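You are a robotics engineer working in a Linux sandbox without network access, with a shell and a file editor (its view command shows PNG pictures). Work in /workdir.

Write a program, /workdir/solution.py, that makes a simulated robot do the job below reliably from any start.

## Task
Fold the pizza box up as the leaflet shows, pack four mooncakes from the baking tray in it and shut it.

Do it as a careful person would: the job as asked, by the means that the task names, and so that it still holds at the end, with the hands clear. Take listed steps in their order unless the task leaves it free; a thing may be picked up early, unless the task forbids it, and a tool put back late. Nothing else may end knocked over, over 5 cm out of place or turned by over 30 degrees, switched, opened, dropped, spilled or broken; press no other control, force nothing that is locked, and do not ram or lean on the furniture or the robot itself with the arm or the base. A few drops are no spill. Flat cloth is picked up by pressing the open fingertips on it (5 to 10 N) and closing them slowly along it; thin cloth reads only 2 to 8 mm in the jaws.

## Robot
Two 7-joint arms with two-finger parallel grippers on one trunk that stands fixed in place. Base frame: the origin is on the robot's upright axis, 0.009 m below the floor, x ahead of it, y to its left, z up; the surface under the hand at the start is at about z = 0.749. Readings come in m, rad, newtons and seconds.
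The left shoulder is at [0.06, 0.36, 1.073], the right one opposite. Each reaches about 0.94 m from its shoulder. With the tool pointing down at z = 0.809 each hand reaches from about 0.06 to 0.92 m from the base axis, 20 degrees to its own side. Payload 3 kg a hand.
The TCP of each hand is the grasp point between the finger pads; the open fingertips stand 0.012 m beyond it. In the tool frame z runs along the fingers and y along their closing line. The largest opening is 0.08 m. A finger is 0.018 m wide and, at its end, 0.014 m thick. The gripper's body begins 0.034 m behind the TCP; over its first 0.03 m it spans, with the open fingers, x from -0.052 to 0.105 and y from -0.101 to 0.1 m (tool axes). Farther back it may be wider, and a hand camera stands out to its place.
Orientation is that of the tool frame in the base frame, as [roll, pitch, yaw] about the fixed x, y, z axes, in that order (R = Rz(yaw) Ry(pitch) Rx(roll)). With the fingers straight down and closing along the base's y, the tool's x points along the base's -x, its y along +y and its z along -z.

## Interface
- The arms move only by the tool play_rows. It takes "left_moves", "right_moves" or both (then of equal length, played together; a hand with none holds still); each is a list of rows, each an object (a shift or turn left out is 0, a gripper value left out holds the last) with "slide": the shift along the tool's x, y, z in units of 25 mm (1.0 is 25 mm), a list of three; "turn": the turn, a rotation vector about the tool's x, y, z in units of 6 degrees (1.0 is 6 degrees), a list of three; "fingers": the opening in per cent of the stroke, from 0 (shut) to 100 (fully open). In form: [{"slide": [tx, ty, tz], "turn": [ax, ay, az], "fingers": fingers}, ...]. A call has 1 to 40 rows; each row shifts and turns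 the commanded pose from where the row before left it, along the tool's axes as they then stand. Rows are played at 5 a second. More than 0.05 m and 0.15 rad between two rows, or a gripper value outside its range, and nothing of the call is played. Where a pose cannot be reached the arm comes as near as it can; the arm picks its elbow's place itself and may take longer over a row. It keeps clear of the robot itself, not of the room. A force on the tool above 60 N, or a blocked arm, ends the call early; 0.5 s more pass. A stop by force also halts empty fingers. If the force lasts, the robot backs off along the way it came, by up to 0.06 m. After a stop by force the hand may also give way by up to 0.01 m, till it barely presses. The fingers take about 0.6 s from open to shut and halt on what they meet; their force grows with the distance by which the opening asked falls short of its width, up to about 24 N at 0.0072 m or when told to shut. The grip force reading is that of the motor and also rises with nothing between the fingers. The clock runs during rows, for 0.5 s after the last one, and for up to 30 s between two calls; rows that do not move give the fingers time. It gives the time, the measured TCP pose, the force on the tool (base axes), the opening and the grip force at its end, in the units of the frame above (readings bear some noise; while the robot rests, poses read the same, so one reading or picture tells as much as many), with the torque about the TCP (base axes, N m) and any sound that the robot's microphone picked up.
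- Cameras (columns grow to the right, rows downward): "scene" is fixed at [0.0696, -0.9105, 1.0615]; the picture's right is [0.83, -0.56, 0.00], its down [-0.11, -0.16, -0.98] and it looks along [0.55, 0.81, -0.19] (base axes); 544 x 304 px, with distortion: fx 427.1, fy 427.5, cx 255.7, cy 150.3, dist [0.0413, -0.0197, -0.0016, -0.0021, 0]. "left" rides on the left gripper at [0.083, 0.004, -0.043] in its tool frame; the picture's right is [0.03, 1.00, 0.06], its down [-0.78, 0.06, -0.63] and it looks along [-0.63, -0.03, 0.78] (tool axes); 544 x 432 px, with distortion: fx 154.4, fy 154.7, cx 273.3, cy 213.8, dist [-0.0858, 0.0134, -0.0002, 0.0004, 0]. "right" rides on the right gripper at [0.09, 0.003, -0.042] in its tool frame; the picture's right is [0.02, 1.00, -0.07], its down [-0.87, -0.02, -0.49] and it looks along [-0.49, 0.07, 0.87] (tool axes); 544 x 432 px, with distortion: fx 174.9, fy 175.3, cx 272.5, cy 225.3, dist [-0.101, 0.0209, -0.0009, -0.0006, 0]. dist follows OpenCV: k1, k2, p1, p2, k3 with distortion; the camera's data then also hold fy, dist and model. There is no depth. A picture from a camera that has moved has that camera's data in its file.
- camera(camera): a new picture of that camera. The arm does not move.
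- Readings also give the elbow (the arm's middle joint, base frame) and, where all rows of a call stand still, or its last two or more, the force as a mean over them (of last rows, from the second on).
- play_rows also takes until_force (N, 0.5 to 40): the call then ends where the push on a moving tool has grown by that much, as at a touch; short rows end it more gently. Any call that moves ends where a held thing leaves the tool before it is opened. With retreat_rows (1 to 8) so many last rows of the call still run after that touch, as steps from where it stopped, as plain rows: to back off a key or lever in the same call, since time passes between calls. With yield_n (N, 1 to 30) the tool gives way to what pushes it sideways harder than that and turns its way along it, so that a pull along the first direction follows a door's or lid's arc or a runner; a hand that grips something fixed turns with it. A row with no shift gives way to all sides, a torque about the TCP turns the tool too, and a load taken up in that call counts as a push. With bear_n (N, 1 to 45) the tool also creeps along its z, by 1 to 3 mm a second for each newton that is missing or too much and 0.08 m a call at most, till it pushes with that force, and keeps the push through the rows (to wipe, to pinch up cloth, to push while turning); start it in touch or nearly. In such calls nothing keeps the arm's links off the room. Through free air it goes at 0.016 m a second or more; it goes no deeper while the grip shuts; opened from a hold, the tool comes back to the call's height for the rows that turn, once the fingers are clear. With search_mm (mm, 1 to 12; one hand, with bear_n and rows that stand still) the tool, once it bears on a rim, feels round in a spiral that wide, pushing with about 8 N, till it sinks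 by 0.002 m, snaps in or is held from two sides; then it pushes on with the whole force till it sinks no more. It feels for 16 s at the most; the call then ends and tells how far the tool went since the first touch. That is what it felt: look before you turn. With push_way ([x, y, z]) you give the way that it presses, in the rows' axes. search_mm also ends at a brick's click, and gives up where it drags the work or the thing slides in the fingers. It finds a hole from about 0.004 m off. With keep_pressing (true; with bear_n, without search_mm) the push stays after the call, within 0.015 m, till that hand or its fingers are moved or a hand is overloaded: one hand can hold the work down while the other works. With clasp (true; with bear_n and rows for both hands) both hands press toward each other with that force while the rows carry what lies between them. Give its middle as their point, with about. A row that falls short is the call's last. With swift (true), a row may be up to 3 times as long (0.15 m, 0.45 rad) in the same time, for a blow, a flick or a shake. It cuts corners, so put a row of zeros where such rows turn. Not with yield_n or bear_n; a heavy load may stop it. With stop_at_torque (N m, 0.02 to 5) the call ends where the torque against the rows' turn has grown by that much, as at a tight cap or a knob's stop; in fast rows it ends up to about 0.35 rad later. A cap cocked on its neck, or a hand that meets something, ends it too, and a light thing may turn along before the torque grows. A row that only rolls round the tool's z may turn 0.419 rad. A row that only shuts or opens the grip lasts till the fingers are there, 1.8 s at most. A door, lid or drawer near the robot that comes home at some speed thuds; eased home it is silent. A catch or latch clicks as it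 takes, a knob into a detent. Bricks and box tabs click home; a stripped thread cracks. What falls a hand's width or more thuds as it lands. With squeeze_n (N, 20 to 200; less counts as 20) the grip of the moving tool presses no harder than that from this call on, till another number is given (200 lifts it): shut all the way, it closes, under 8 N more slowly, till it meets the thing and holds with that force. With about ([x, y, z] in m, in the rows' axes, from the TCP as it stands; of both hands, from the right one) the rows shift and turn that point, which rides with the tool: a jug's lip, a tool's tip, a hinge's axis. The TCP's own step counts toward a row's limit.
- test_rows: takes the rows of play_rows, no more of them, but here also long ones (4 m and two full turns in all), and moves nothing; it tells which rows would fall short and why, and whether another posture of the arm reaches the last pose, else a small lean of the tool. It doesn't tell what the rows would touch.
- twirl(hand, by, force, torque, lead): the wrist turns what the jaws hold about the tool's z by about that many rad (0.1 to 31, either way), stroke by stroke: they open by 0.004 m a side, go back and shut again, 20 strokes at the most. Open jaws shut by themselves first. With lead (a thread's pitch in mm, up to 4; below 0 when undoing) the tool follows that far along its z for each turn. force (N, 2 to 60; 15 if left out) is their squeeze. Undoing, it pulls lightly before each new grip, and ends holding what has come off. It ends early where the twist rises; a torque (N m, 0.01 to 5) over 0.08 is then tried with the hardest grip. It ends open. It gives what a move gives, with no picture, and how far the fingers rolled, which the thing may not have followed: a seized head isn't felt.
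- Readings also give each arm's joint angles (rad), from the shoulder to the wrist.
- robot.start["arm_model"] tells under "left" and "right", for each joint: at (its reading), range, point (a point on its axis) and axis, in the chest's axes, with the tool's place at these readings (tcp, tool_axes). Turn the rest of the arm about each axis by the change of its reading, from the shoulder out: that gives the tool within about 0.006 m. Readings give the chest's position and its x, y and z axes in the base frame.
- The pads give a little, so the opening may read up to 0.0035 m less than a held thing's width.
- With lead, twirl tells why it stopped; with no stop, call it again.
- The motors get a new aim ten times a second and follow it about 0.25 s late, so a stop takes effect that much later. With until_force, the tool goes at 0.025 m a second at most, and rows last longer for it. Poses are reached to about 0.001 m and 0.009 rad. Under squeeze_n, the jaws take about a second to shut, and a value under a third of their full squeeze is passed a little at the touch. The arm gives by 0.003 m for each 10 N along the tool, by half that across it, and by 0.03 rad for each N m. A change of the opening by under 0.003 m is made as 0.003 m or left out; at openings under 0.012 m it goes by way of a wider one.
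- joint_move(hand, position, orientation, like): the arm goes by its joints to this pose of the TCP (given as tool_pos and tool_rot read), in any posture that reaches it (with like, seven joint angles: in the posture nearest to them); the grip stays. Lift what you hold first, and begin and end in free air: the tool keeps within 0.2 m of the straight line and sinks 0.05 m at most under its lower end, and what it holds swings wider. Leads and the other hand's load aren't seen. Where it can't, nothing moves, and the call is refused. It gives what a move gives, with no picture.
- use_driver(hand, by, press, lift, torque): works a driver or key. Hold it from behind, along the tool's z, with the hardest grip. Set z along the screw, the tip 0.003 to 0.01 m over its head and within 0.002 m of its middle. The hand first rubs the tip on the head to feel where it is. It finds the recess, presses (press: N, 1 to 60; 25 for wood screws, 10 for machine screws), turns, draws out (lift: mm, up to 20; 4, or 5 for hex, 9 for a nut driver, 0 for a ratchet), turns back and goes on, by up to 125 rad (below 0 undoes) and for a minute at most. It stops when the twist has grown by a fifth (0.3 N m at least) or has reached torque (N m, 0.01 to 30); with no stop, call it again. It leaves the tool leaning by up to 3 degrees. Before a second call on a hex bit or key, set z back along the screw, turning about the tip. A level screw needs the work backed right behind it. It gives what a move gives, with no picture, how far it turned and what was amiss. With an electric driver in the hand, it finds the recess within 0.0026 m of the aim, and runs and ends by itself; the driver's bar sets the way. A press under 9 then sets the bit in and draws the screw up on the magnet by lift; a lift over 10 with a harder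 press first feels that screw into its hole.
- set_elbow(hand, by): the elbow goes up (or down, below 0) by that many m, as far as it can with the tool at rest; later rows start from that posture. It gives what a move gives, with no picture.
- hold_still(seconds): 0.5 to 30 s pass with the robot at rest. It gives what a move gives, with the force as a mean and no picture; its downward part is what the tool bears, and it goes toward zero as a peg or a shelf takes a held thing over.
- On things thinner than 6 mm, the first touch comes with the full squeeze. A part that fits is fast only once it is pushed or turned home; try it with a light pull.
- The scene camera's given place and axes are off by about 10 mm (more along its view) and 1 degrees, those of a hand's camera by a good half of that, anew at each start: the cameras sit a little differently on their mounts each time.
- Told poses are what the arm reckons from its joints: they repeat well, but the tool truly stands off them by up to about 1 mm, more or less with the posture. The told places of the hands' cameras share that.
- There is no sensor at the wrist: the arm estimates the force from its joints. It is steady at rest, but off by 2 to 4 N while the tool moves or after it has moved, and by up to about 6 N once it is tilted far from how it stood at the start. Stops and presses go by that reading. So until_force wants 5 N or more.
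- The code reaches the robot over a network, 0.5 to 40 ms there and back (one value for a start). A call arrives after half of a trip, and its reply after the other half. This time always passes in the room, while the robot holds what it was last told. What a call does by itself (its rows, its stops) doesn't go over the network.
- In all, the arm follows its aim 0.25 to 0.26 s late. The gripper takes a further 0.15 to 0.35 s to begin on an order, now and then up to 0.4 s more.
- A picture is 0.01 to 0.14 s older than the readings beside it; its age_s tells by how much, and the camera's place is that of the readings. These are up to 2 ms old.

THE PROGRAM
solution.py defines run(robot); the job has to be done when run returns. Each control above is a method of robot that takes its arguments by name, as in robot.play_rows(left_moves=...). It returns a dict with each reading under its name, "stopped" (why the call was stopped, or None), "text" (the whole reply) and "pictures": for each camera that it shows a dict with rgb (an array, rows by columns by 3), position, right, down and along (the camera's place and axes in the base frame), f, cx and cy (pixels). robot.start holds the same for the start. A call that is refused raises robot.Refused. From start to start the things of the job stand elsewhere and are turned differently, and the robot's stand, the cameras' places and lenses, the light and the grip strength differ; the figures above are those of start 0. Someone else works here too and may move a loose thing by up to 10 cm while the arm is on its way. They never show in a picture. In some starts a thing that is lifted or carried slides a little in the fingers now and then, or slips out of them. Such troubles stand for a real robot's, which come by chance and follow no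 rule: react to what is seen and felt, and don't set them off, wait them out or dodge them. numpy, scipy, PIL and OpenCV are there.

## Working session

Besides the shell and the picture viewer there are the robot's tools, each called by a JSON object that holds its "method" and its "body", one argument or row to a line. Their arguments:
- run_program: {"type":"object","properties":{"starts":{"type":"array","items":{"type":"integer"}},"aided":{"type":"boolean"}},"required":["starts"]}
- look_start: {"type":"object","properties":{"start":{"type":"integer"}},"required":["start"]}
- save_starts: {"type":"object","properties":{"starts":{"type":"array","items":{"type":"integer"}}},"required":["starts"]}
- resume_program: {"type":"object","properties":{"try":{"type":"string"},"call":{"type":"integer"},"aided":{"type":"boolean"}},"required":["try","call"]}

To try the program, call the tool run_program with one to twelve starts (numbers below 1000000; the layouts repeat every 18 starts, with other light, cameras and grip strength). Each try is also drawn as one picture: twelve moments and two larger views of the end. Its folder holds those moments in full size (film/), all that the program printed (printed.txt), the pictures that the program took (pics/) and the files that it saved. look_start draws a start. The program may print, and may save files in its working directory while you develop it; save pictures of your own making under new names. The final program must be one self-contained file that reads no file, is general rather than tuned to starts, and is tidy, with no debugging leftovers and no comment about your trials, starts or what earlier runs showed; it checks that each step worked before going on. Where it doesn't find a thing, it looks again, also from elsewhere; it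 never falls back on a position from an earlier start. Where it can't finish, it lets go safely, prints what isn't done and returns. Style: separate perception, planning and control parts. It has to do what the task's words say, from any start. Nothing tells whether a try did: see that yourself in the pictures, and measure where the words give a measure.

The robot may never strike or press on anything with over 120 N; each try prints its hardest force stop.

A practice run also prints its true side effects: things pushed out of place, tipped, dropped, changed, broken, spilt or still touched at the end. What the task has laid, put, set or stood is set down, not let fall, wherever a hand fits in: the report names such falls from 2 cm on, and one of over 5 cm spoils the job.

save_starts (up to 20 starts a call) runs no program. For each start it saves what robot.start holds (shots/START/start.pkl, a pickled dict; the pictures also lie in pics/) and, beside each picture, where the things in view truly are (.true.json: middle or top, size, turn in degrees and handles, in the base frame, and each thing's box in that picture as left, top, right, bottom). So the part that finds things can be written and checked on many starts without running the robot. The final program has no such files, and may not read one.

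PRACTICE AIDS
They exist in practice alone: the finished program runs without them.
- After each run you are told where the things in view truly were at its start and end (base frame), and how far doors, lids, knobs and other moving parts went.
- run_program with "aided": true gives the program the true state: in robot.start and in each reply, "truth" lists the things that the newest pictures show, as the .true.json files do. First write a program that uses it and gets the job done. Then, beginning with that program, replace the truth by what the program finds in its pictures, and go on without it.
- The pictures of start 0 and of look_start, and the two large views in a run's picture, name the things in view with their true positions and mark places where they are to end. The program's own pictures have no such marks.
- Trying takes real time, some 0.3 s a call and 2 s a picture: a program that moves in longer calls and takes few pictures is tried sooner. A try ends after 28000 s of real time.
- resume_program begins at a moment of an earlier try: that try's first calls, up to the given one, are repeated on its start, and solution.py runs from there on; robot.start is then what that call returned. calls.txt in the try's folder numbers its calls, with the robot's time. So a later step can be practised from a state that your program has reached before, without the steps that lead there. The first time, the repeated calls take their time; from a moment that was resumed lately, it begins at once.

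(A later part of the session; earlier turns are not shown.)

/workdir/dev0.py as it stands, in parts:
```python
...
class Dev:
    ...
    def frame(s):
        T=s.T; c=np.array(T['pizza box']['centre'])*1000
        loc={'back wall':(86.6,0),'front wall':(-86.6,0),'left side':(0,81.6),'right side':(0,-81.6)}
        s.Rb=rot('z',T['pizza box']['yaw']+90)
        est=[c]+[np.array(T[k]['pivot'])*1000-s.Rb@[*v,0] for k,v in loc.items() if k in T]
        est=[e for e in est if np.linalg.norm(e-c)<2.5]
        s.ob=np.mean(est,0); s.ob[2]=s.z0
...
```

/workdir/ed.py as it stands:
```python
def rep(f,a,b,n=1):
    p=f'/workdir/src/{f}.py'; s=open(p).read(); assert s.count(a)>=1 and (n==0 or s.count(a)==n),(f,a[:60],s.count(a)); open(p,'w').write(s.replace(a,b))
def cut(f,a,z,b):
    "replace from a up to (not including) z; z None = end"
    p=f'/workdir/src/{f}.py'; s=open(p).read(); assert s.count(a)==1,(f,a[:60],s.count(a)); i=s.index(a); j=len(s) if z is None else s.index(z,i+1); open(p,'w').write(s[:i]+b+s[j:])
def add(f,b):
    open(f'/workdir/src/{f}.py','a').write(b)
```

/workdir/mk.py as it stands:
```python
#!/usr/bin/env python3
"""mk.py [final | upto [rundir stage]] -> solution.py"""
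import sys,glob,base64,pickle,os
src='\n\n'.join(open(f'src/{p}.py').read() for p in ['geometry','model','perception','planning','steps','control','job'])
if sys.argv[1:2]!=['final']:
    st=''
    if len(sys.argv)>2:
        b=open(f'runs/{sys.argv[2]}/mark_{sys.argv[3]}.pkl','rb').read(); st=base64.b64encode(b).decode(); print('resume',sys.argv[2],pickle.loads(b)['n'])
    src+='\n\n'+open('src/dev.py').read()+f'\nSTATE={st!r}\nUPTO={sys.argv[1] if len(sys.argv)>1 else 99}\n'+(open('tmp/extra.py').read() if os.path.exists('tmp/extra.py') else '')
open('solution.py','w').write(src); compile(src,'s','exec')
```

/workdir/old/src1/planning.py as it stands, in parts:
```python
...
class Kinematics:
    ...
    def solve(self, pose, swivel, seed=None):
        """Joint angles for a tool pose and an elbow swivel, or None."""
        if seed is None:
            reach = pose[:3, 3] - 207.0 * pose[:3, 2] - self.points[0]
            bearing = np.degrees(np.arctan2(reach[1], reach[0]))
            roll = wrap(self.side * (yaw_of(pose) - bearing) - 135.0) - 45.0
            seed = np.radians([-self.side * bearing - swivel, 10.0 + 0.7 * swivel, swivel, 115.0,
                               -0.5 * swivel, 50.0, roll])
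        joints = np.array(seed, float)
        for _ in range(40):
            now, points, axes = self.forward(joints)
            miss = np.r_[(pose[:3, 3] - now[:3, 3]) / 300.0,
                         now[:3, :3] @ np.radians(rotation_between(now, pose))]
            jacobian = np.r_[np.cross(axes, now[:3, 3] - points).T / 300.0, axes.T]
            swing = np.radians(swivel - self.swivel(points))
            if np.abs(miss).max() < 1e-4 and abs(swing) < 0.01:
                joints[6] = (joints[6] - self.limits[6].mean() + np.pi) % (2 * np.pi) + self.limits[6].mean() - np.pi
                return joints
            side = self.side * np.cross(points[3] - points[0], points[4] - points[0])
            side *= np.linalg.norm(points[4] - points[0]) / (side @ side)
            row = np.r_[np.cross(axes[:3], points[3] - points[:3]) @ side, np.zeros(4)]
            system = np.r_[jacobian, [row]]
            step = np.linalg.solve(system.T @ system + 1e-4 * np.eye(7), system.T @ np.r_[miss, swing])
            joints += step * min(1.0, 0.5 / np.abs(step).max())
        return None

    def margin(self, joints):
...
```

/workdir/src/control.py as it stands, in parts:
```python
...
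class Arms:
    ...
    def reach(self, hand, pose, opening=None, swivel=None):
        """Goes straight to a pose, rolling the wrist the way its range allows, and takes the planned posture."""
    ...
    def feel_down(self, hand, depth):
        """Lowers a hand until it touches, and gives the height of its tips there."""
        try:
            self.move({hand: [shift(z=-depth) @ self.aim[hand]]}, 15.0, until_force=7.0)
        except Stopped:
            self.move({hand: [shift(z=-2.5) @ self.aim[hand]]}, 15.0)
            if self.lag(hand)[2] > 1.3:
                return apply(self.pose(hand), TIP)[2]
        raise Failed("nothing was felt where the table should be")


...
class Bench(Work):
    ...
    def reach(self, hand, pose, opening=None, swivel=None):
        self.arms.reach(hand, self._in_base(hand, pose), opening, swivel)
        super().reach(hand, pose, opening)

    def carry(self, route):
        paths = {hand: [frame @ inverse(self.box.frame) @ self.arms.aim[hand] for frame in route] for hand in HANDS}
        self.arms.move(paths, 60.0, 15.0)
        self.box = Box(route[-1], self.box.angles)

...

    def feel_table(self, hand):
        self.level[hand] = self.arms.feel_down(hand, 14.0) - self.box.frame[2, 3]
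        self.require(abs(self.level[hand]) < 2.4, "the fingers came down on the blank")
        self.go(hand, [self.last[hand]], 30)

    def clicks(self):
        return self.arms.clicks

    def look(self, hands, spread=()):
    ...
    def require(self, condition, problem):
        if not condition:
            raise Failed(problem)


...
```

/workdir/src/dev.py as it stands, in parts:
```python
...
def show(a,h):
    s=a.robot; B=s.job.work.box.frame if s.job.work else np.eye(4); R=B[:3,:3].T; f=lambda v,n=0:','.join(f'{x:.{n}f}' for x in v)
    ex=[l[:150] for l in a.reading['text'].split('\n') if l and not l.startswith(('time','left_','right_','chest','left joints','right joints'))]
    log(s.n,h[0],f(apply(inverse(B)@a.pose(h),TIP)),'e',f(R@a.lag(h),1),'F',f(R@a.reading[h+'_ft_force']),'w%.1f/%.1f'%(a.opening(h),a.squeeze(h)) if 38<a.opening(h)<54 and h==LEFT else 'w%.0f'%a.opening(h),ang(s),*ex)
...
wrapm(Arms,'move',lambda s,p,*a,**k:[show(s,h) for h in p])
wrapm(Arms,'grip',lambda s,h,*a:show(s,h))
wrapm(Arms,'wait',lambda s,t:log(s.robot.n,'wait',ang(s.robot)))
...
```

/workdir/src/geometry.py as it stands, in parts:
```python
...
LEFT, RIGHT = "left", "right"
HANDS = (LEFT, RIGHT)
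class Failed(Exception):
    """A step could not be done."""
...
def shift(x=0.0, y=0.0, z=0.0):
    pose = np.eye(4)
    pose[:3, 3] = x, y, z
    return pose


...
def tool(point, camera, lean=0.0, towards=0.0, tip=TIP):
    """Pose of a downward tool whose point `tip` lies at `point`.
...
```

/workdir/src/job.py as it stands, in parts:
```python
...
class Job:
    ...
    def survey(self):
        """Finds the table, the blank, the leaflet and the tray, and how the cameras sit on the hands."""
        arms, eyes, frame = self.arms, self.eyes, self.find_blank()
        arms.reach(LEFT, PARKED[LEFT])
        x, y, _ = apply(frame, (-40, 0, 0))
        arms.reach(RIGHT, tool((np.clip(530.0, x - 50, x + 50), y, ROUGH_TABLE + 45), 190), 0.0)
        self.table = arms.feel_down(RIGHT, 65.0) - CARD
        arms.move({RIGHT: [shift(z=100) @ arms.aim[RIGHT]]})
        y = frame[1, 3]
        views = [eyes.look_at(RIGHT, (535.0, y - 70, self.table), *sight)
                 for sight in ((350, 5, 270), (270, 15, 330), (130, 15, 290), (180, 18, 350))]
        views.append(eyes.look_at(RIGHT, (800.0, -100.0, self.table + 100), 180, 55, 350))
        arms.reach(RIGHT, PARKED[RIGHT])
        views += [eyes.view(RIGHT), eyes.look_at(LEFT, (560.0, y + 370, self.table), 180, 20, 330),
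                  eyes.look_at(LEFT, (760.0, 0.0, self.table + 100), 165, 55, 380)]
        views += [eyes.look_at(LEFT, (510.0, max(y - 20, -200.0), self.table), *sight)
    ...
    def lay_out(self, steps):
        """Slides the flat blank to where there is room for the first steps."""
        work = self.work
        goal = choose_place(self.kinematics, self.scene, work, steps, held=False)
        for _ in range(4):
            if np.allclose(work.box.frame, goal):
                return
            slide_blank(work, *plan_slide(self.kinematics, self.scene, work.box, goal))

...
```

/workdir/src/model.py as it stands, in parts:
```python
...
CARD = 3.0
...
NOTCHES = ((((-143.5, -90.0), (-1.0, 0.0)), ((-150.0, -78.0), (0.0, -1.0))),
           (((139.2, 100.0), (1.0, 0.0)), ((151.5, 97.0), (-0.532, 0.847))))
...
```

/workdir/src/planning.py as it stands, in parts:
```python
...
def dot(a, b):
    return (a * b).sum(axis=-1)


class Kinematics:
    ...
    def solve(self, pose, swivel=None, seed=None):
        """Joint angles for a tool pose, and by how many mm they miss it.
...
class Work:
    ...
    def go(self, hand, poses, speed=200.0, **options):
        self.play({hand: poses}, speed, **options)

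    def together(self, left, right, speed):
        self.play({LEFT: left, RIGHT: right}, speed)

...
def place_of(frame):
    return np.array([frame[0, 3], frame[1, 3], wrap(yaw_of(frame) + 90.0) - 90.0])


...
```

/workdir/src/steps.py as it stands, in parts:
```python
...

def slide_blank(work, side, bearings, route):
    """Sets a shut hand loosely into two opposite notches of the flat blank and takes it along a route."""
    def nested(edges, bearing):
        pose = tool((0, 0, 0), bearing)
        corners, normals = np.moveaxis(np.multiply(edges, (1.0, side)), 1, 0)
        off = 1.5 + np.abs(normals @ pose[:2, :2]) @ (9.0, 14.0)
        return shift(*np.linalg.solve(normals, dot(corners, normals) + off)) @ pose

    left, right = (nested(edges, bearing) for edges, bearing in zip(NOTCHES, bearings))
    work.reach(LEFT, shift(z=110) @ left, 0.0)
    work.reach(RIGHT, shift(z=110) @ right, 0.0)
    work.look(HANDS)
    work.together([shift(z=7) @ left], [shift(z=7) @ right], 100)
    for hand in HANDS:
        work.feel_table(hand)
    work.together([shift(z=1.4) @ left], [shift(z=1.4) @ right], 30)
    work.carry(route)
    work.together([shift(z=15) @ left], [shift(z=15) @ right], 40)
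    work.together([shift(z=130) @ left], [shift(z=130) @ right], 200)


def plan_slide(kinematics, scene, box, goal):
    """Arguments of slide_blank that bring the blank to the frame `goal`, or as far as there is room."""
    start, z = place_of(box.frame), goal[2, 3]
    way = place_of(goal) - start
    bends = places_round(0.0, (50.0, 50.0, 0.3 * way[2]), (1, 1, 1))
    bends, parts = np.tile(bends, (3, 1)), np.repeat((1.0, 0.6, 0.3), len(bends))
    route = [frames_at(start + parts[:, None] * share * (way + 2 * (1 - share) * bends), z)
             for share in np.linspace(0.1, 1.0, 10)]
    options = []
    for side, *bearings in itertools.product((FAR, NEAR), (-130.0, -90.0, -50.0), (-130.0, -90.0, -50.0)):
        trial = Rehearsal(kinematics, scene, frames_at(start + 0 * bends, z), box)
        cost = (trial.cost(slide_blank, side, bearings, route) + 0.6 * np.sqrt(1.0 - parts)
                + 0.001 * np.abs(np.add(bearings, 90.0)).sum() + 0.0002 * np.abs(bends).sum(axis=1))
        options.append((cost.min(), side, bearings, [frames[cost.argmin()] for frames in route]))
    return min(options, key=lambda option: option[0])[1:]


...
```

View /workdir/tmp/a.png

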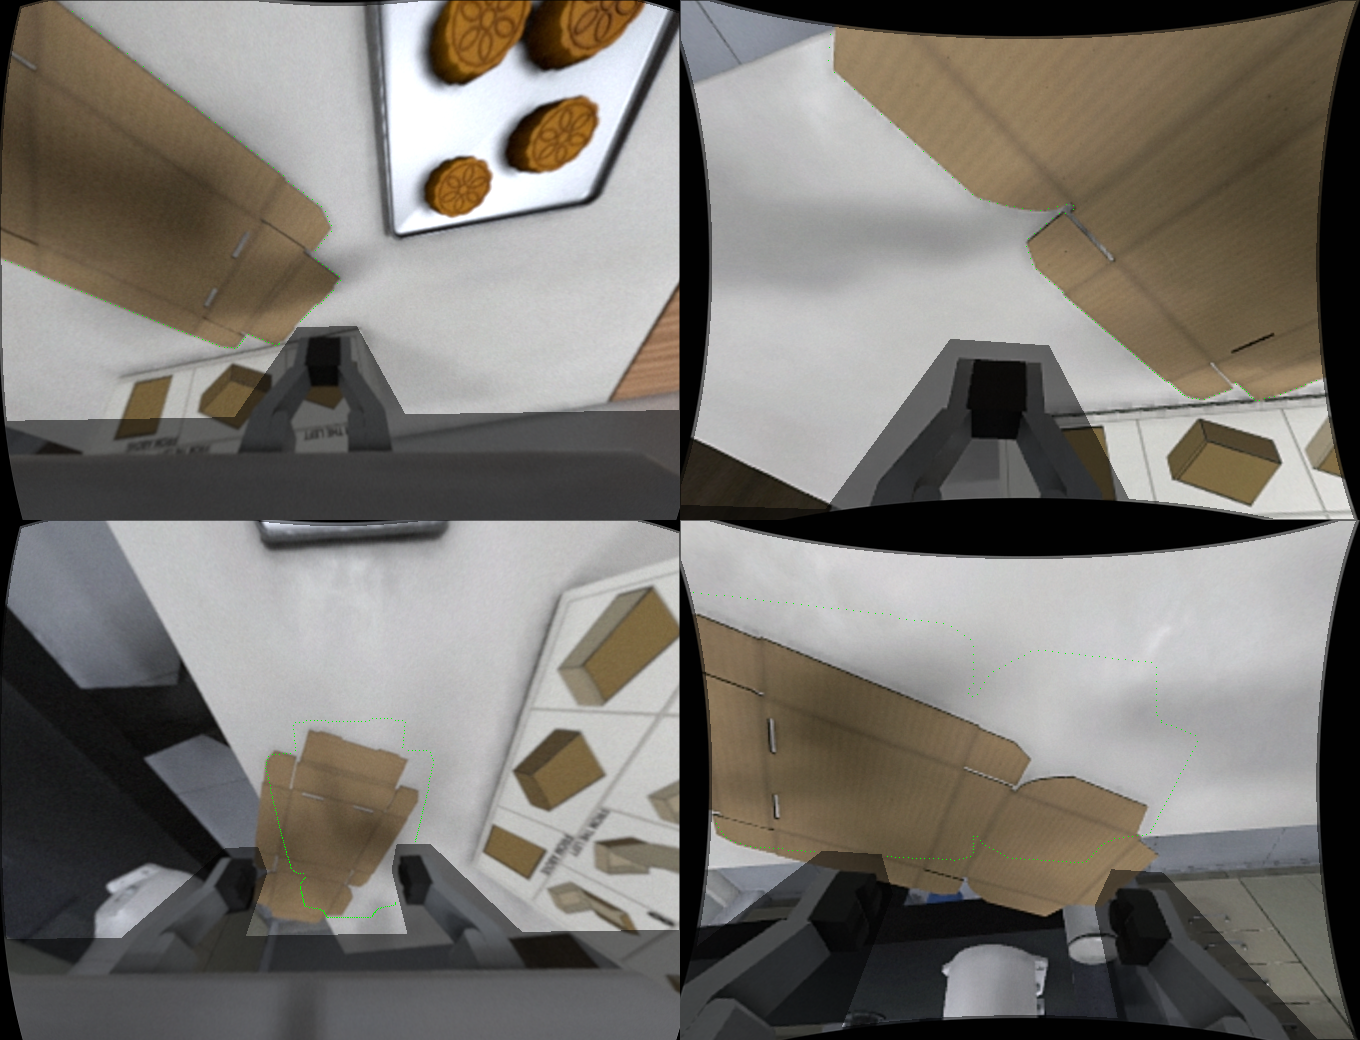

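```bash
cd /workdir && cat > tmp/e.py <<'E'
from ed import *
rep('dev',"lambda s,h,*a:show(s,h)","lambda s,h,*a,**k:show(s,h)")
cut('steps','def slide_blank','def plan_slide','''def slide_blank(work, side, bearings, route):
    """Sets the shut hands into two opposite notches of the flat blank and takes it along a route."""
    def nested(z, play):
        for edges, bearing in zip(NOTCHES, bearings):
            pose = tool((0, 0, z), bearing)
            corners, normals = np.moveaxis(np.multiply(edges, (1.0, side)), 1, 0)
            off = play + np.abs(normals @ pose[:2, :2]) @ (9.0, 14.0)
            yield shift(*np.linalg.solve(normals, dot(corners, normals) + off)) @ pose

    def both(z, play, speed):
        work.together(*([pose] for pose in nested(z, play)), speed)

    for hand, pose in zip(HANDS, nested(110, 2.5)):
        work.reach(hand, pose, 0.0)
    work.look(HANDS)
    both(7, 2.5, 100)
    for hand in HANDS:
        work.feel_table(hand)
    both(1.4, 2.5, 30)
    both(1.4, 0.0, 15)
    work.carry(route)
    both(4, 2.5, 15)
    both(130, 2.5, 150)
    work.look(HANDS)


''')
rep('steps',"+ 0.001 * np.abs(np.add(bearings, 90.0)).sum() + 0.0002 * np.abs(bends).sum(axis=1))",
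"""+ 0.001 * np.abs(np.add(bearings, 90.0)).sum() + 0.0002 * np.abs(bends).sum(axis=1)
                + 0.005 * max(side * way[2], 0.0))""")
rep('control','''        """Lowers a hand until it touches, and gives the height of its tips there."""''','''        """Lowers a hand until it touches, and gives the height of its tips there; None if it touches nothing."""''')
rep('control','''        raise Failed("nothing was felt where the table should be")
''','''        return None
''')
cut('control','    def feel_table','    def clicks','''    def feel_table(self, hand):
        height = self.arms.feel_down(hand, 12.0)
        level = 0.0 if height is None else max(height - self.box.frame[2, 3], -1.5)
        self.go(hand, [self.last[hand]], 30)
        self.require(level < 2.4, "the fingers came down on the blank")
        self.level[hand] = level

''')
rep('job','''        self.table = arms.feel_down(RIGHT, 65.0) - CARD
''','''        top = arms.feel_down(RIGHT, 65.0)
        if top is None:
            raise Failed("nothing was felt where the blank should be")
        self.table = top - CARD
''')
rep('job','''            if np.allclose(work.box.frame, goal):
                return
            slide_blank''','''            if np.all(np.abs(place_of(work.box.frame) - place_of(goal)) < (7.0, 12.0, 2.5)):
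                return
            slide_blank''')
E
./q tmp/e.py && ./mk.py
```

```text
(no output)
```

{"method": "run_program", "body": {
  "starts": [4,14,1,5,0,3],
  "aided": true
}}

```text
start 4: the program ran to its end; ended at 618 s after 338 calls; force stops 0; side effects: none; picture: runs/064_start4/film.png
truly, at the start (base frame, m): pizza box middle [0.556, -0.194, 0.734], turned 116.0 degrees; mooncake middle [0.559, 0.111, 0.748], turned -72.0 degrees; pizza box inside top [0.555, -0.195, 0.736], turned 116.0 degrees; mooncake middle [0.64, 0.153, 0.748], turned -3.0 degrees; mooncake middle [0.58, 0.169, 0.748], turned -127.0 degrees; mooncake middle [0.645, 0.086, 0.748], turned -27.0 degrees; baking tray middle [0.611, 0.132, 0.739], turned -15.0 degrees; pizza box front wall middle [0.656, -0.146, 0.734], turned to -0.0 degrees (shut 90.0, open 0.0); box leaflet middle [0.837, -0.278, 0.866], turned -100.0 degrees; pizza box wall top middle [0.681, -0.135, 0.734], turned to 0.0 degrees (shut 90.0, open 0.0); pizza box left front ear middle [0.703, -0.241, 0.734], turned to -0.0 degrees (shut 90.0, open 0.0); pizza box left side middle [0.602, -0.29, 0.734], turned to -0.0 degrees (shut 90.0, open 0.0); pizza box inner wall middle [0.705, -0.123, 0.734], turned to 0.0 degrees (shut 90.0, open 0.0); pizza box right front ear middle [0.612, -0.05, 0.734], turned to 0.0 degrees (shut 90.0, open 0.0); pizza box right side middle [0.51, -0.099, 0.734], turned to 0.0 degrees (shut 90.0, open 0.0); pizza box back wall middle [0.456, -0.242, 0.734], turned to 0.0 degrees (shut 90.0, open 0.0)
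truly, at the end (base frame, m): pizza box inside top [0.486, -0.236, 0.736], turned -177.0 degrees; pizza box wall top middle [0.482, -0.151, 0.783], turned to 73.2 degrees (shut 90.0, open 0.0); pizza box lid middle [0.487, -0.241, 0.782], turned to 92.7 degrees (shut 90.0, open 0.0); pizza box right lid wing middle [0.411, -0.242, 0.763], turned to 93.5 degrees (shut 90.0, open 0.0); pizza box lid flap middle [0.483, -0.159, 0.762], turned to 87.1 degrees (shut 90.0, open 0.0); pizza box inner wall middle [0.482, -0.155, 0.761], turned to 105.6 degrees (shut 90.0, open 0.0); pizza box right side middle [0.405, -0.238, 0.759], turned to 90.6 degrees (shut 90.0, open 0.0); pizza box front wall middle [0.482, -0.148, 0.759], turned to 89.7 degrees (shut 90.0, open 0.0); pizza box back wall middle [0.491, -0.322, 0.759], turned to 87.7 degrees (shut 90.0, open 0.0); pizza box right back ear middle [0.436, -0.32, 0.758], turned to 89.5 degrees (shut 90.0, open 0.0); pizza box left lid wing middle [0.562, -0.234, 0.763], turned to 94.5 degrees (shut 90.0, open 0.0); pizza box left side middle [0.568, -0.23, 0.759], turned to 89.2 degrees (shut 90.0, open 0.0); box leaflet middle [0.837, -0.278, 0.866], turned -100.0 degrees; baking tray middle [0.611, 0.132, 0.739], turned -15.0 degrees
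truly, parts that move: pizza box front wall turns from 90 (shut) to 0 (open) degrees: -0 at the start, -0 to 90.6 on the way, 89.7 at the end; pizza box wall top turns from 90 (shut) to 0 (open) degrees: 0 at the start, 0 to 96.5 on the way, 73.2 at the end; pizza box left front ear turns from 90 (shut) to 0 (open) degrees: -0 at the start, -0 to 133.5 on the way, 89.6 at the end; pizza box left side turns from 90 (shut) to 0 (open) degrees: -0 at the start, -0 to 100.4 on the way, 89.2 at the end; pizza box inner wall turns from 90 (shut) to 0 (open) degrees: 0 at the start, 0 to 107.8 on the way, 105.6 at the end; pizza box right front ear turns from 90 (shut) to 0 (open) degrees: 0 at the start, -5.2 to 139.4 on the way, 89.6 at the end; pizza box right side turns from 90 (shut) to 0 (open) degrees: 0 at the start, 0 to 138.4 on the way, 90.6 at the end; pizza box back wall turns from 90 (shut) to 0 (open) degrees: 0 at the start, -0.2 to 90.5 on the way, 87.7 at the end
done 338 LOOK 0.97 #-0,1,1 y0 BW=86(88)±1 LID=92(93)±1

start 14: the program ran to its end; ended at 273 s after 148 calls; force stops 0; side effects: cake box front is still touched; cake box inner is still touched; cake box left side is still touched; picture: runs/064_start14/film.png
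truly, at the start (base frame, m): pizza box middle [0.641, -0.21, 0.741], turned 149.0 degrees; mooncake middle [0.538, 0.224, 0.755], turned -105.0 degrees; pizza box inside top [0.64, -0.212, 0.743], turned 149.0 degrees; mooncake middle [0.621, 0.114, 0.755], turned -56.0 degrees; mooncake middle [0.654, 0.172, 0.755], turned 60.0 degrees; mooncake middle [0.545, 0.114, 0.755], turned -53.0 degrees; baking tray middle [0.589, 0.157, 0.745], turned -106.0 degrees; pizza box back wall middle [0.584, -0.305, 0.741], turned to -0.0 degrees (shut 90.0, open 0.0); pizza box left side middle [0.731, -0.265, 0.741], turned to 0.0 degrees (shut 90.0, open 0.0); pizza box left back ear middle [0.674, -0.359, 0.741], turned to 0.0 degrees (shut 90.0, open 0.0); pizza box right side middle [0.55, -0.156, 0.741], turned to 0.0 degrees (shut 90.0, open 0.0); pizza box right back ear middle [0.494, -0.25, 0.741], turned to 0.0 degrees (shut 90.0, open 0.0); pizza box front wall middle [0.698, -0.116, 0.741], turned to -0.0 degrees (shut 90.0, open 0.0); pizza box left front ear middle [0.789, -0.169, 0.741], turned to -0.0 degrees (shut 90.0, open 0.0); pizza box lid middle [0.529, -0.396, 0.741], turned to 0.0 degrees (shut 90.0, open 0.0); pizza box wall top middle [0.712, -0.092, 0.741], turned to -0.0 degrees (shut 90.0, open 0.0)
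truly, at the end (base frame, m): pizza box middle [0.526, -0.285, 0.743], turned 170.0 degrees; mooncake middle [0.538, 0.224, 0.755], turned -105.0 degrees; pizza box inside top [0.526, -0.286, 0.744], turned 170.0 degrees; mooncake middle [0.621, 0.114, 0.755], turned -56.0 degrees; mooncake middle [0.654, 0.172, 0.755], turned 60.0 degrees; mooncake middle [0.545, 0.114, 0.755], turned -53.0 degrees; pizza box front wall middle [0.541, -0.2, 0.768], turned to 89.9 degrees (shut 90.0, open 0.0); pizza box inner wall middle [0.54, -0.206, 0.77], turned to 107.5 degrees (shut 90.0, open 0.0); pizza box wall top middle [0.541, -0.204, 0.793], turned to 72.7 degrees (shut 90.0, open 0.0); pizza box left side middle [0.607, -0.299, 0.767], turned to 89.2 degrees (shut 90.0, open 0.0); pizza box left back ear middle [0.587, -0.408, 0.765], turned to 1.2 degrees (shut 90.0, open 0.0); pizza box right front ear middle [0.489, -0.194, 0.769], turned to 89.6 degrees (shut 90.0, open 0.0); pizza box back wall middle [0.507, -0.394, 0.741], turned to 0.9 degrees (shut 90.0, open 0.0); pizza box right side middle [0.445, -0.271, 0.767], turned to 88.5 degrees (shut 90.0, open 0.0); pizza box left lid wing middle [0.582, -0.518, 0.742], turned to 1.4 degrees (shut 90.0, open 0.0); pizza box right back ear middle [0.426, -0.379, 0.765], turned to -0.8 degrees (shut 90.0, open 0.0)
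truly, parts that move: pizza box back wall turns from 90 (shut) to 0 (open) degrees: -0 at the start, -0.4 to 13.4 on the way, 0.9 at the end; pizza box left side turns from 90 (shut) to 0 (open) degrees: 0 at the start, 0 to 97.4 on the way, 89.2 at the end; pizza box left back ear turns from 90 (shut) to 0 (open) degrees: 0 at the start, 0 to 1.3 on the way, 1.2 at the end; pizza box right side turns from 90 (shut) to 0 (open) degrees: 0 at the start, 0 to 139.4 on the way, 88.5 at the end; pizza box right back ear turns from 90 (shut) to 0 (open) degrees: 0 at the start, -6.9 to 0 on the way, -0.8 at the end; pizza box front wall turns from 90 (shut) to 0 (open) degrees: -0 at the start, -0 to 90.6 on the way, 89.9 at the end; pizza box left front ear turns from 90 (shut) to 0 (open) degrees: -0 at the start, -0 to 138.9 on the way, 89.6 at the end; pizza box lid turns from 90 (shut) to 0 (open) degrees: 0 at the start, 0 to 0.2 on the way, -0 at the end
FAILED 6 lock the inner wall the tabs did not click home
143 l -83,10,11 e -0.9,-0.1,-0.7 F -1,-1,0 w9 #1,-1,2 y-0 t1 LS89 RS88 LFE90 RFE90 FW90 WT73 IW107
144 l -83,10,11 e -0.8,-0.2,-0.8 F -1,2,0 w9 #1,-1,2 y-0 t1 LS89 RS88 LFE90 RFE90 FW90 WT73 IW107
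145 l -83,10,11 e -0.7,-0.2,-0.7 F -1,2,0 w9 #1,-1,3 y-0 t1 LS89 RS88 LFE90 RFE90 FW90 WT73 IW108

start 1: the program ran to its end; ended at 622 s after 340 calls; force stops 0; side effects: none; picture: runs/064_start1/film.png
truly, at the start (base frame, m): pizza box middle [0.492, -0.052, 0.736], turned -160.0 degrees; mooncake middle [0.471, 0.386, 0.75], turned -133.0 degrees; pizza box inside top [0.492, -0.053, 0.737], turned -160.0 degrees; mooncake middle [0.488, 0.298, 0.75], turned -169.0 degrees; mooncake middle [0.416, 0.323, 0.75], turned -77.0 degrees; mooncake middle [0.53, 0.36, 0.75], turned 72.0 degrees; pizza box left side middle [0.591, -0.015, 0.736], turned to 0.0 degrees (shut 90.0, open 0.0); pizza box left front ear middle [0.552, 0.09, 0.736], turned to -0.0 degrees (shut 90.0, open 0.0); pizza box front wall middle [0.454, 0.053, 0.736], turned to -0.0 degrees (shut 90.0, open 0.0); box leaflet middle [0.793, 0.057, 0.867], turned -76.0 degrees; pizza box wall top middle [0.444, 0.078, 0.736], turned to -0.0 degrees (shut 90.0, open 0.0); baking tray middle [0.484, 0.346, 0.741], turned -116.0 degrees; pizza box left back ear middle [0.628, -0.119, 0.736], turned to 0.0 degrees (shut 90.0, open 0.0); pizza box inner wall middle [0.435, 0.104, 0.736], turned to 0.0 degrees (shut 90.0, open 0.0); pizza box back wall middle [0.53, -0.156, 0.736], turned to -0.0 degrees (shut 90.0, open 0.0); pizza box right side middle [0.392, -0.088, 0.736], turned to 0.0 degrees (shut 90.0, open 0.0)
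truly, at the end (base frame, m): pizza box wall top middle [0.534, -0.023, 0.785], turned to 74.4 degrees (shut 90.0, open 0.0); pizza box lid middle [0.556, -0.111, 0.782], turned to 93.7 degrees (shut 90.0, open 0.0); pizza box right lid wing middle [0.483, -0.127, 0.764], turned to 94.5 degrees (shut 90.0, open 0.0); pizza box inner wall middle [0.535, -0.026, 0.762], turned to 104.4 degrees (shut 90.0, open 0.0); pizza box lid flap middle [0.536, -0.031, 0.761], turned to 86.0 degrees (shut 90.0, open 0.0); pizza box right side middle [0.476, -0.124, 0.76], turned to 91.3 degrees (shut 90.0, open 0.0); pizza box front wall middle [0.533, -0.02, 0.76], turned to 89.7 degrees (shut 90.0, open 0.0); pizza box back wall middle [0.577, -0.189, 0.76], turned to 87.5 degrees (shut 90.0, open 0.0); pizza box left side middle [0.634, -0.083, 0.76], turned to 89.4 degrees (shut 90.0, open 0.0); box leaflet middle [0.793, 0.057, 0.867], turned -76.0 degrees; baking tray middle [0.484, 0.346, 0.741], turned -116.0 degrees
truly, parts that move: pizza box left side turns from 90 (shut) to 0 (open) degrees: 0 at the start, 0 to 96.3 on the way, 89.4 at the end; pizza box left front ear turns from 90 (shut) to 0 (open) degrees: -0 at the start, -0 to 136.1 on the way, 89.6 at the end; pizza box front wall turns from 90 (shut) to 0 (open) degrees: -0 at the start, -0 to 90.6 on the way, 89.7 at the end; pizza box wall top turns from 90 (shut) to 0 (open) degrees: -0 at the start, -0 to 97.5 on the way, 74.4 at the end; pizza box left back ear turns from 90 (shut) to 0 (open) degrees: 0 at the start, 0 to 157.9 on the way, 89.7 at the end; pizza box inner wall turns from 90 (shut) to 0 (open) degrees: 0 at the start, -0.4 to 106.2 on the way, 104.4 at the end; pizza box back wall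 turns from 90 (shut) to 0 (open) degrees: -0 at the start, -0.6 to 90.5 on the way, 87.5 at the end; pizza box right side turns from 90 (shut) to 0 (open) degrees: 0 at the start, 0 to 138.4 on the way, 91.3 at the end
done 340 LOOK 0.95 #2,0,1 y-1 BW=86(88)±1 LID=92(94)±1

start 5: the program ran to its end; ended at 621 s after 338 calls; force stops 0; side effects: none; picture: runs/064_start5/film.png
truly, at the start (base frame, m): pizza box middle [0.557, 0.0, 0.749], turned -179.0 degrees; mooncake middle [0.578, 0.317, 0.763], turned -34.0 degrees; pizza box inside top [0.557, -0.002, 0.75], turned -179.0 degrees; mooncake middle [0.553, 0.43, 0.763], turned 82.0 degrees; mooncake middle [0.515, 0.331, 0.763], turned -74.0 degrees; mooncake middle [0.651, 0.357, 0.763], turned 170.0 degrees; pizza box right side middle [0.451, -0.002, 0.749], turned to 0.0 degrees (shut 90.0, open 0.0); pizza box right back ear middle [0.453, -0.112, 0.749], turned to 0.0 degrees (shut 90.0, open 0.0); pizza box right front ear middle [0.449, 0.11, 0.749], turned to -0.0 degrees (shut 90.0, open 0.0); baking tray middle [0.58, 0.363, 0.753], turned -120.0 degrees; pizza box back wall middle [0.559, -0.111, 0.749], turned to -0.0 degrees (shut 90.0, open 0.0); pizza box front wall middle [0.554, 0.111, 0.749], turned to -0.0 degrees (shut 90.0, open 0.0); pizza box wall top middle [0.554, 0.138, 0.749], turned to -0.0 degrees (shut 90.0, open 0.0); pizza box left side middle [0.662, 0.002, 0.749], turned to 0.0 degrees (shut 90.0, open 0.0); pizza box inner wall middle [0.553, 0.165, 0.749], turned to 0.0 degrees (shut 90.0, open 0.0); pizza box left back ear middle [0.664, -0.108, 0.749], turned to 0.0 degrees (shut 90.0, open 0.0)
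truly, at the end (base frame, m): pizza box wall top middle [0.564, -0.06, 0.797], turned to 76.2 degrees (shut 90.0, open 0.0); pizza box lid middle [0.579, -0.149, 0.795], turned to 93.8 degrees (shut 90.0, open 0.0); pizza box right lid wing middle [0.503, -0.159, 0.776], turned to 92.7 degrees (shut 90.0, open 0.0); pizza box inner wall middle [0.565, -0.064, 0.775], turned to 102.7 degrees (shut 90.0, open 0.0); pizza box lid flap middle [0.565, -0.068, 0.773], turned to 85.9 degrees (shut 90.0, open 0.0); pizza box right side middle [0.498, -0.155, 0.773], turned to 91.4 degrees (shut 90.0, open 0.0); pizza box front wall middle [0.564, -0.057, 0.773], turned to 89.6 degrees (shut 90.0, open 0.0); pizza box back wall middle [0.592, -0.229, 0.773], turned to 87.5 degrees (shut 90.0, open 0.0); pizza box left side middle [0.658, -0.129, 0.773], turned to 89.4 degrees (shut 90.0, open 0.0)
truly, parts that move: pizza box right side turns from 90 (shut) to 0 (open) degrees: 0 at the start, 0 to 138.1 on the way, 91.4 at the end; pizza box right back ear turns from 90 (shut) to 0 (open) degrees: 0 at the start, -3.8 to 159.5 on the way, 89.5 at the end; pizza box right front ear turns from 90 (shut) to 0 (open) degrees: -0 at the start, -3.8 to 138.3 on the way, 89.6 at the end; pizza box back wall turns from 90 (shut) to 0 (open) degrees: -0 at the start, -0.4 to 90.5 on the way, 87.5 at the end; pizza box front wall turns from 90 (shut) to 0 (open) degrees: -0 at the start, -0 to 90.6 on the way, 89.6 at the end; pizza box wall top turns from 90 (shut) to 0 (open) degrees: -0 at the start, -0 to 96.9 on the way, 76.2 at the end; pizza box left side turns from 90 (shut) to 0 (open) degrees: 0 at the start, 0 to 95.8 on the way, 89.4 at the end; pizza box inner wall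 turns from 90 (shut) to 0 (open) degrees: 0 at the start, 0 to 107.3 on the way, 102.7 at the end
done 338 LOOK 0.97 #1,-0,2 y-1 BW=85(88)±1 LID=93(94)±1

start 0: the program ran to its end; ended at 646 s after 358 calls; force stops 0; side effects: none; picture: runs/064_start0/film.png
truly, at the start (base frame, m): pizza box middle [0.562, -0.139, 0.75], turned -159.0 degrees; mooncake middle [0.57, 0.201, 0.764], turned 138.0 degrees; pizza box inside top [0.562, -0.141, 0.752], turned -159.0 degrees; mooncake middle [0.432, 0.214, 0.764], turned 69.0 degrees; mooncake middle [0.504, 0.127, 0.764], turned -104.0 degrees; mooncake middle [0.471, 0.26, 0.764], turned -56.0 degrees; pizza box left back ear middle [0.699, -0.205, 0.75], turned to 0.0 degrees (shut 90.0, open 0.0); pizza box back wall middle [0.601, -0.243, 0.75], turned to -0.0 degrees (shut 90.0, open 0.0); pizza box left side middle [0.661, -0.102, 0.75], turned to 0.0 degrees (shut 90.0, open 0.0); box leaflet middle [0.809, -0.042, 0.882], turned -80.0 degrees; pizza box left lid wing middle [0.729, -0.311, 0.75], turned to 0.0 degrees (shut 90.0, open 0.0); pizza box lid middle [0.638, -0.342, 0.75], turned to 0.0 degrees (shut 90.0, open 0.0); pizza box right back ear middle [0.502, -0.279, 0.75], turned to 0.0 degrees (shut 90.0, open 0.0); pizza box right side middle [0.463, -0.176, 0.75], turned to 0.0 degrees (shut 90.0, open 0.0); pizza box left front ear middle [0.621, 0.003, 0.75], turned to -0.0 degrees (shut 90.0, open 0.0); pizza box front wall middle [0.523, -0.035, 0.75], turned to -0.0 degrees (shut 90.0, open 0.0)
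truly, at the end (base frame, m): pizza box middle [0.541, -0.193, 0.75], turned 180.0 degrees; pizza box wall top middle [0.541, -0.109, 0.799], turned to 79.4 degrees (shut 90.0, open 0.0); pizza box lid middle [0.541, -0.199, 0.796], turned to 93.1 degrees (shut 90.0, open 0.0); pizza box right lid wing middle [0.466, -0.196, 0.777], turned to 95.5 degrees (shut 90.0, open 0.0); pizza box inner wall middle [0.541, -0.113, 0.776], turned to 99.6 degrees (shut 90.0, open 0.0); pizza box right side middle [0.46, -0.192, 0.775], turned to 90.7 degrees (shut 90.0, open 0.0); pizza box lid flap middle [0.541, -0.117, 0.774], turned to 86.9 degrees (shut 90.0, open 0.0); pizza box front wall middle [0.541, -0.106, 0.775], turned to 89.5 degrees (shut 90.0, open 0.0); pizza box back wall middle [0.541, -0.28, 0.775], turned to 88.6 degrees (shut 90.0, open 0.0); pizza box left side middle [0.623, -0.193, 0.775], turned to 89.4 degrees (shut 90.0, open 0.0); box leaflet middle [0.809, -0.042, 0.882], turned -80.0 degrees; baking tray middle [0.504, 0.195, 0.755], turned 46.0 degrees
truly, parts that move: pizza box left back ear turns from 90 (shut) to 0 (open) degrees: 0 at the start, 0 to 160.5 on the way, 89.5 at the end; pizza box back wall turns from 90 (shut) to 0 (open) degrees: -0 at the start, -0.2 to 90.5 on the way, 88.6 at the end; pizza box left side turns from 90 (shut) to 0 (open) degrees: 0 at the start, 0 to 97.7 on the way, 89.4 at the end; pizza box left lid wing turns from 90 (shut) to 0 (open) degrees: 0 at the start, 0 to 160.6 on the way, 95.4 at the end; pizza box lid turns from 90 (shut) to 0 (open) degrees: 0 at the start, -1.8 to 93.1 on the way, 93.1 at the end; pizza box right back ear turns from 90 (shut) to 0 (open) degrees: 0 at the start, -7.7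 to 155.8 on the way, 89.5 at the end; pizza box right side turns from 90 (shut) to 0 (open) degrees: 0 at the start, 0 to 139.7 on the way, 90.7 at the end; pizza box left front ear turns from 90 (shut) to 0 (open) degrees: -0 at the start, -0 to 141.5 on the way, 89.6 at the end
done 358 LOOK 1.00 #-0,0,1 y-0 BW=87(89)±1 LID=93(93)±6

start 3: the program ran to its end; ended at 622 s after 339 calls; force stops 0; side effects: none; picture: runs/064_start3/film.png
truly, at the start (base frame, m): pizza box middle [0.547, -0.152, 0.75], turned -174.0 degrees; mooncake middle [0.572, 0.393, 0.764], turned -102.0 degrees; pizza box inside top [0.547, -0.153, 0.751], turned -174.0 degrees; mooncake middle [0.516, 0.326, 0.764], turned 44.0 degrees; mooncake middle [0.444, 0.367, 0.764], turned -19.0 degrees; mooncake middle [0.51, 0.455, 0.764], turned -117.0 degrees; pizza box right front ear middle [0.43, -0.051, 0.75], turned to -0.0 degrees (shut 90.0, open 0.0); pizza box front wall middle [0.535, -0.042, 0.75], turned to -0.0 degrees (shut 90.0, open 0.0); pizza box wall top middle [0.532, -0.014, 0.75], turned to -0.0 degrees (shut 90.0, open 0.0); pizza box inner wall middle [0.529, 0.013, 0.75], turned to 0.0 degrees (shut 90.0, open 0.0); pizza box right side middle [0.442, -0.163, 0.75], turned to 0.0 degrees (shut 90.0, open 0.0); pizza box left front ear middle [0.64, -0.029, 0.75], turned to -0.0 degrees (shut 90.0, open 0.0); baking tray middle [0.497, 0.395, 0.755], turned -41.0 degrees; pizza box left side middle [0.652, -0.141, 0.75], turned to 0.0 degrees (shut 90.0, open 0.0); pizza box right back ear middle [0.453, -0.272, 0.75], turned to 0.0 degrees (shut 90.0, open 0.0); pizza box back wall middle [0.558, -0.262, 0.75], turned to -0.0 degrees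 (shut 90.0, open 0.0)
truly, at the end (base frame, m): pizza box middle [0.55, -0.127, 0.75], turned -166.0 degrees; pizza box wall top middle [0.53, -0.046, 0.799], turned to 78.1 degrees (shut 90.0, open 0.0); pizza box lid middle [0.552, -0.133, 0.797], turned to 92.5 degrees (shut 90.0, open 0.0); pizza box right lid wing middle [0.478, -0.149, 0.779], turned to 95.4 degrees (shut 90.0, open 0.0); pizza box lid flap middle [0.532, -0.054, 0.777], turned to 87.4 degrees (shut 90.0, open 0.0); pizza box right side middle [0.471, -0.147, 0.774], turned to 90.7 degrees (shut 90.0, open 0.0); pizza box inner wall middle [0.531, -0.05, 0.776], turned to 100.8 degrees (shut 90.0, open 0.0); pizza box front wall middle [0.529, -0.043, 0.774], turned to 89.5 degrees (shut 90.0, open 0.0); pizza box back wall middle [0.571, -0.212, 0.774], turned to 88.1 degrees (shut 90.0, open 0.0); pizza box right back ear middle [0.518, -0.221, 0.774], turned to 89.5 degrees (shut 90.0, open 0.0); pizza box left side middle [0.63, -0.107, 0.774], turned to 89.2 degrees (shut 90.0, open 0.0); box leaflet middle [0.843, -0.056, 0.881], turned -66.0 degrees
truly, parts that move: pizza box right front ear turns from 90 (shut) to 0 (open) degrees: -0 at the start, -7.4 to 138.8 on the way, 89.6 at the end; pizza box front wall turns from 90 (shut) to 0 (open) degrees: -0 at the start, -0 to 90.6 on the way, 89.5 at the end; pizza box wall top turns from 90 (shut) to 0 (open) degrees: -0 at the start, -0 to 96.7 on the way, 78.1 at the end; pizza box inner wall turns from 90 (shut) to 0 (open) degrees: 0 at the start, 0 to 106.9 on the way, 100.8 at the end; pizza box right side turns from 90 (shut) to 0 (open) degrees: 0 at the start, 0 to 139.7 on the way, 90.7 at the end; pizza box left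 front ear turns from 90 (shut) to 0 (open) degrees: -0 at the start, -0 to 138.5 on the way, 89.6 at the end; pizza box left side turns from 90 (shut) to 0 (open) degrees: 0 at the start, 0 to 96.1 on the way, 89.2 at the end; pizza box right back ear turns from 90 (shut) to 0 (open) degrees: 0 at the start, -7.7 to 155.8 on the way, 89.5 at the end
done 339 LOOK 1.00 #1,-1,1 y-0 BW=86(88)±1 LID=93(92)±6
```

```bash
cd /workdir && ./lg 064_start14 6 7; ./lg 064_start4 6 8 | sed -n '5,22p'; ./lg 064_start0 6 7 | tail -8;  ./lg 064_start5 6 7 | tail -8
```

```text
== 6 lock the inner wall 127 [ 527.8 -282.9 -100.3]
128 l -215,10,80 e -0.8,-0.1,0.2 F -2,1,-1 w44.1/0.1 #2,-1,1 LS89 RS75 LFE86 RFE78 FW42 WT6 IW9
129 LOOK 0.92 #1,-1,1 FW=40(42)±0 WT=8(6)±3 IW=9(9)±3 RS=75(75)±1
130 l -205,10,39 e -0.7,-0.2,0.0 F -2,0,1 w44.1/0.0 #1,-1,1 LS89 RS75 LFE86 RFE78 FW42 WT6 IW9
131 l -117,10,72 e -0.8,-0.5,-0.5 F -1,1,0 w44.1/0.2 #1,-1,1 LS89 RS75 LFE89 RFE87 FW82 WT8 IW11
132 l -75,10,63 e -0.4,-0.1,1.6 F -4,-1,4 w43.8/0.0 #1,-1,1 LS89 RS81 LFE91 RFE103 FW91 WT55 IW23
133 l -71,10,34 e 1.3,0.2,1.8 F -1,2,4 w44.4/0.2 #1,-1,1 LS89 RS87 LFE90 RFE94 FW90 WT70 IW51
134 l -74,10,32 e 1.3,-0.0,2.2 F -2,-0,3 w30 #1,-1,1 LS89 RS88 LFE90 RFE91 FW88 WT77 IW58
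136 l -81,10,10 e 1.2,0.3,0.1 F 6,4,1 w28 #-2,-1,1 LS89 RS89 LFE90 RFE90 FW89 WT92 IW69
137 l -84,11,11 e -1.8,1.1,0.9 F 2,-1,4 w9 #-0,0,1 y-1 LS89 RS88 LFE90 RFE90 FW90 WT72 IW108
138 l -83,10,11 e -1.2,0.2,-0.6 F -3,0,0 w9 #1,-1,2 LS89 RS88 LFE90 RFE90 FW90 WT74 IW106
139 l -83,10,11 e -0.9,0.1,-0.6 F -3,-0,0 w9 #1,-1,1 LS89 RS88 LFE90 RFE90 FW90 WT74 IW106
140 l -83,10,11 e -1.0,0.0,-1.0 F -2,0,-1 w9 #1,-1,1 LS89 RS88 LFE90 RFE90 FW90 WT74 IW107
141 l -83,10,11 e -0.8,-0.1,-1.0 F -2,0,-1 w9 #1,-1,1 LS89 RS88 LFE90 RFE90 FW90 WT74 IW107
142 l -83,10,11 e -0.9,-0.1,-0.7 F -1,-1,0 w9 #1,-1,2 t1 LS89 RS88 LFE90 RFE90 FW90 WT73 IW107
143 l -83,10,11 e -0.9,-0.1,-0.7 F -1,-1,0 w9 #1,-1,2 t1 LS89 RS88 LFE90 RFE90 FW90 WT73 IW107
144 l -83,10,11 e -0.8,-0.2,-0.8 F -1,2,0 w9 #1,-1,2 t1 LS89 RS88 LFE90 RFE90 FW90 WT73 IW107
145 l -83,10,11 e -0.7,-0.2,-0.7 F -1,2,0 w9 #1,-1,3 t1 LS89 RS88 LFE90 RFE90 FW90 WT73 IW108
FAILED the tabs did not click home
131 l -116,11,73 e -0.4,0.7,0.1 F -4,-1,2 w43.7/0.0 #2,0,1 LS89 RS76 LFE89 RFE87 FW80 WT9 IW12
132 l -76,11,63 e -0.9,0.8,1.4 F -4,-0,3 w43.4/0.0 #3,1,1 LS89 RS80 LFE90 RFE95 FW91 WT36 IW44
133 l -71,10,35 e 1.2,0.5,2.8 F -1,-1,5 w43.7/0.3 #2,0,1 LS89 RS88 LFE90 RFE94 FW90 WT74 IW48
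134 l -74,11,32 e 1.0,0.7,1.8 F 0,-2,3 w28 #1,0,1 LS89 RS89 LFE90 RFE90 FW88 WT85 IW52
136 l -80,10,12 e 2.4,0.4,1.5 F 5,1,2 w28 #-1,0,1 y-1 LS90 RS90 LFE90 RFE90 FW89 WT96 IW63
137 l -82,11,12 e -0.1,0.7,1.2 F -2,-3,6 w9 #1,1,1 LS90 RS88 LFE90 RFE90 FW90 WT73 IW107
138 l -82,10,12 e -0.2,-0.2,-0.5 F -1,-3,3 w9 #1,0,1 LS89 RS88 LFE90 RFE90 FW90 WT73 IW107
139 l -82,10,12 e -0.2,-0.1,-0.4 F -1,-3,0 w9 #1,0,1 LS89 RS88 LFE90 RFE90 FW90 WT73 IW107
140 l -82,10,12 e -0.3,-0.1,-0.4 F -2,-4,-1 w9 #1,0,1 LS89 RS88 LFE90 RFE90 FW90 WT73 IW107
141 l -82,10,12 e -0.4,0.1,-0.4 F -2,-4,0 w9 #1,0,1 LS89 RS88 LFE90 RFE90 FW90 WT73 IW107
142 l -82,10,12 e -0.1,-0.0,-0.4 F -3,-2,2 w9 #1,0,2 LS90 RS89 LFE90 RFE90 FW90 WT74 IW106 heard: click, click
143 l -82,10,12 e -0.1,0.1,-0.2 F -2,-2,2 w9 #1,0,2 LS90 RS89 LFE90 RFE90 FW90 WT74 IW106
144 l -83,10,12 e 0.4,0.1,0.5 F -2,-4,3 w9 #1,0,1 LS90 RS89 LFE90 RFE90 FW90 WT74 IW107
145 r 53,81,17 e -0.7,0.5,2.7 F -1,-1,0 w30 #0,2,1 
146 r 63,81,72 e -0.3,0.2,2.9 F -1,-1,-1 w30 #-1,2,1 
== 7 fold the back ears in 146 [ 493.2 -294.1 -105.8]
147 l -48,-18,12 e -0.0,0.3,0.5 F -2,-2,3 w9 #32,3,1 y21 
147 r 63,101,72 e -0.6,0.4,2.5 F -1,-2,1 w30 #32,3,1 y21 
157 l -83,10,11 e -1.1,-0.1,-1.1 F -3,-2,-0 w9 #0,-1,1 LS90 RS89 LFE90 RFE90 FW90 WT75 IW105
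158 l -83,10,11 e -1.1,-0.2,-1.1 F -3,-2,0 w9 #0,-1,1 LS90 RS89 LFE90 RFE90 FW90 WT75 IW105
159 l -83,9,12 e -1.4,-0.6,-0.8 F -2,-0,-1 w10 #0,-1,2 LS90 RS89 LFE90 RFE90 FW90 WT80 IW101 heard: click, click
160 l -83,9,12 e -1.3,-0.6,-0.7 F -2,-0,-1 w10 #0,-1,2 LS90 RS89 LFE90 RFE90 FW90 WT80 IW101
161 l -83,10,11 e -0.5,-0.3,-0.3 F -2,-0,1 w10 #0,-1,1 LS90 RS89 LFE90 RFE90 FW90 WT80 IW101
162 r 52,81,16 e 0.7,0.2,2.3 F -0,0,-0 w30 #-0,0,1 
163 r 62,81,71 e 0.8,-0.2,2.0 F -0,-1,-1 w30 #-0,0,1 
== 7 fold the back ears in 163 [ 500.5 -216.1 -106.1]
135 l -83,10,12 e -1.1,0.3,-0.6 F -1,-0,-0 w9 #0,1,2 LS90 RS88 LFE90 RFE90 FW90 WT73 IW107
136 l -83,10,12 e -1.1,0.3,-0.5 F -1,-1,-1 w9 #0,1,2 LS90 RS88 LFE90 RFE90 FW90 WT73 IW107
137 l -83,10,12 e -1.3,0.2,-0.7 F -2,1,1 w9 #0,1,2 LS90 RS89 LFE90 RFE90 FW90 WT76 IW105 heard: click, click
138 l -83,10,12 e -1.3,0.2,-0.7 F -2,0,2 w9 #0,1,2 LS90 RS89 LFE90 RFE90 FW90 WT75 IW105
139 l -83,10,12 e -0.4,0.1,0.3 F -2,0,3 w9 #0,1,2 LS90 RS89 LFE90 RFE90 FW90 WT75 IW105
140 r 52,82,17 e 0.4,0.6,2.8 F -0,1,1 w30 #0,1,2 
141 r 62,81,72 e -0.1,-0.3,2.8 F -1,2,-1 w30 #-1,1,2 
== 7 fold the back ears in 141 [ 611.2  -93.3 -102.7]
```

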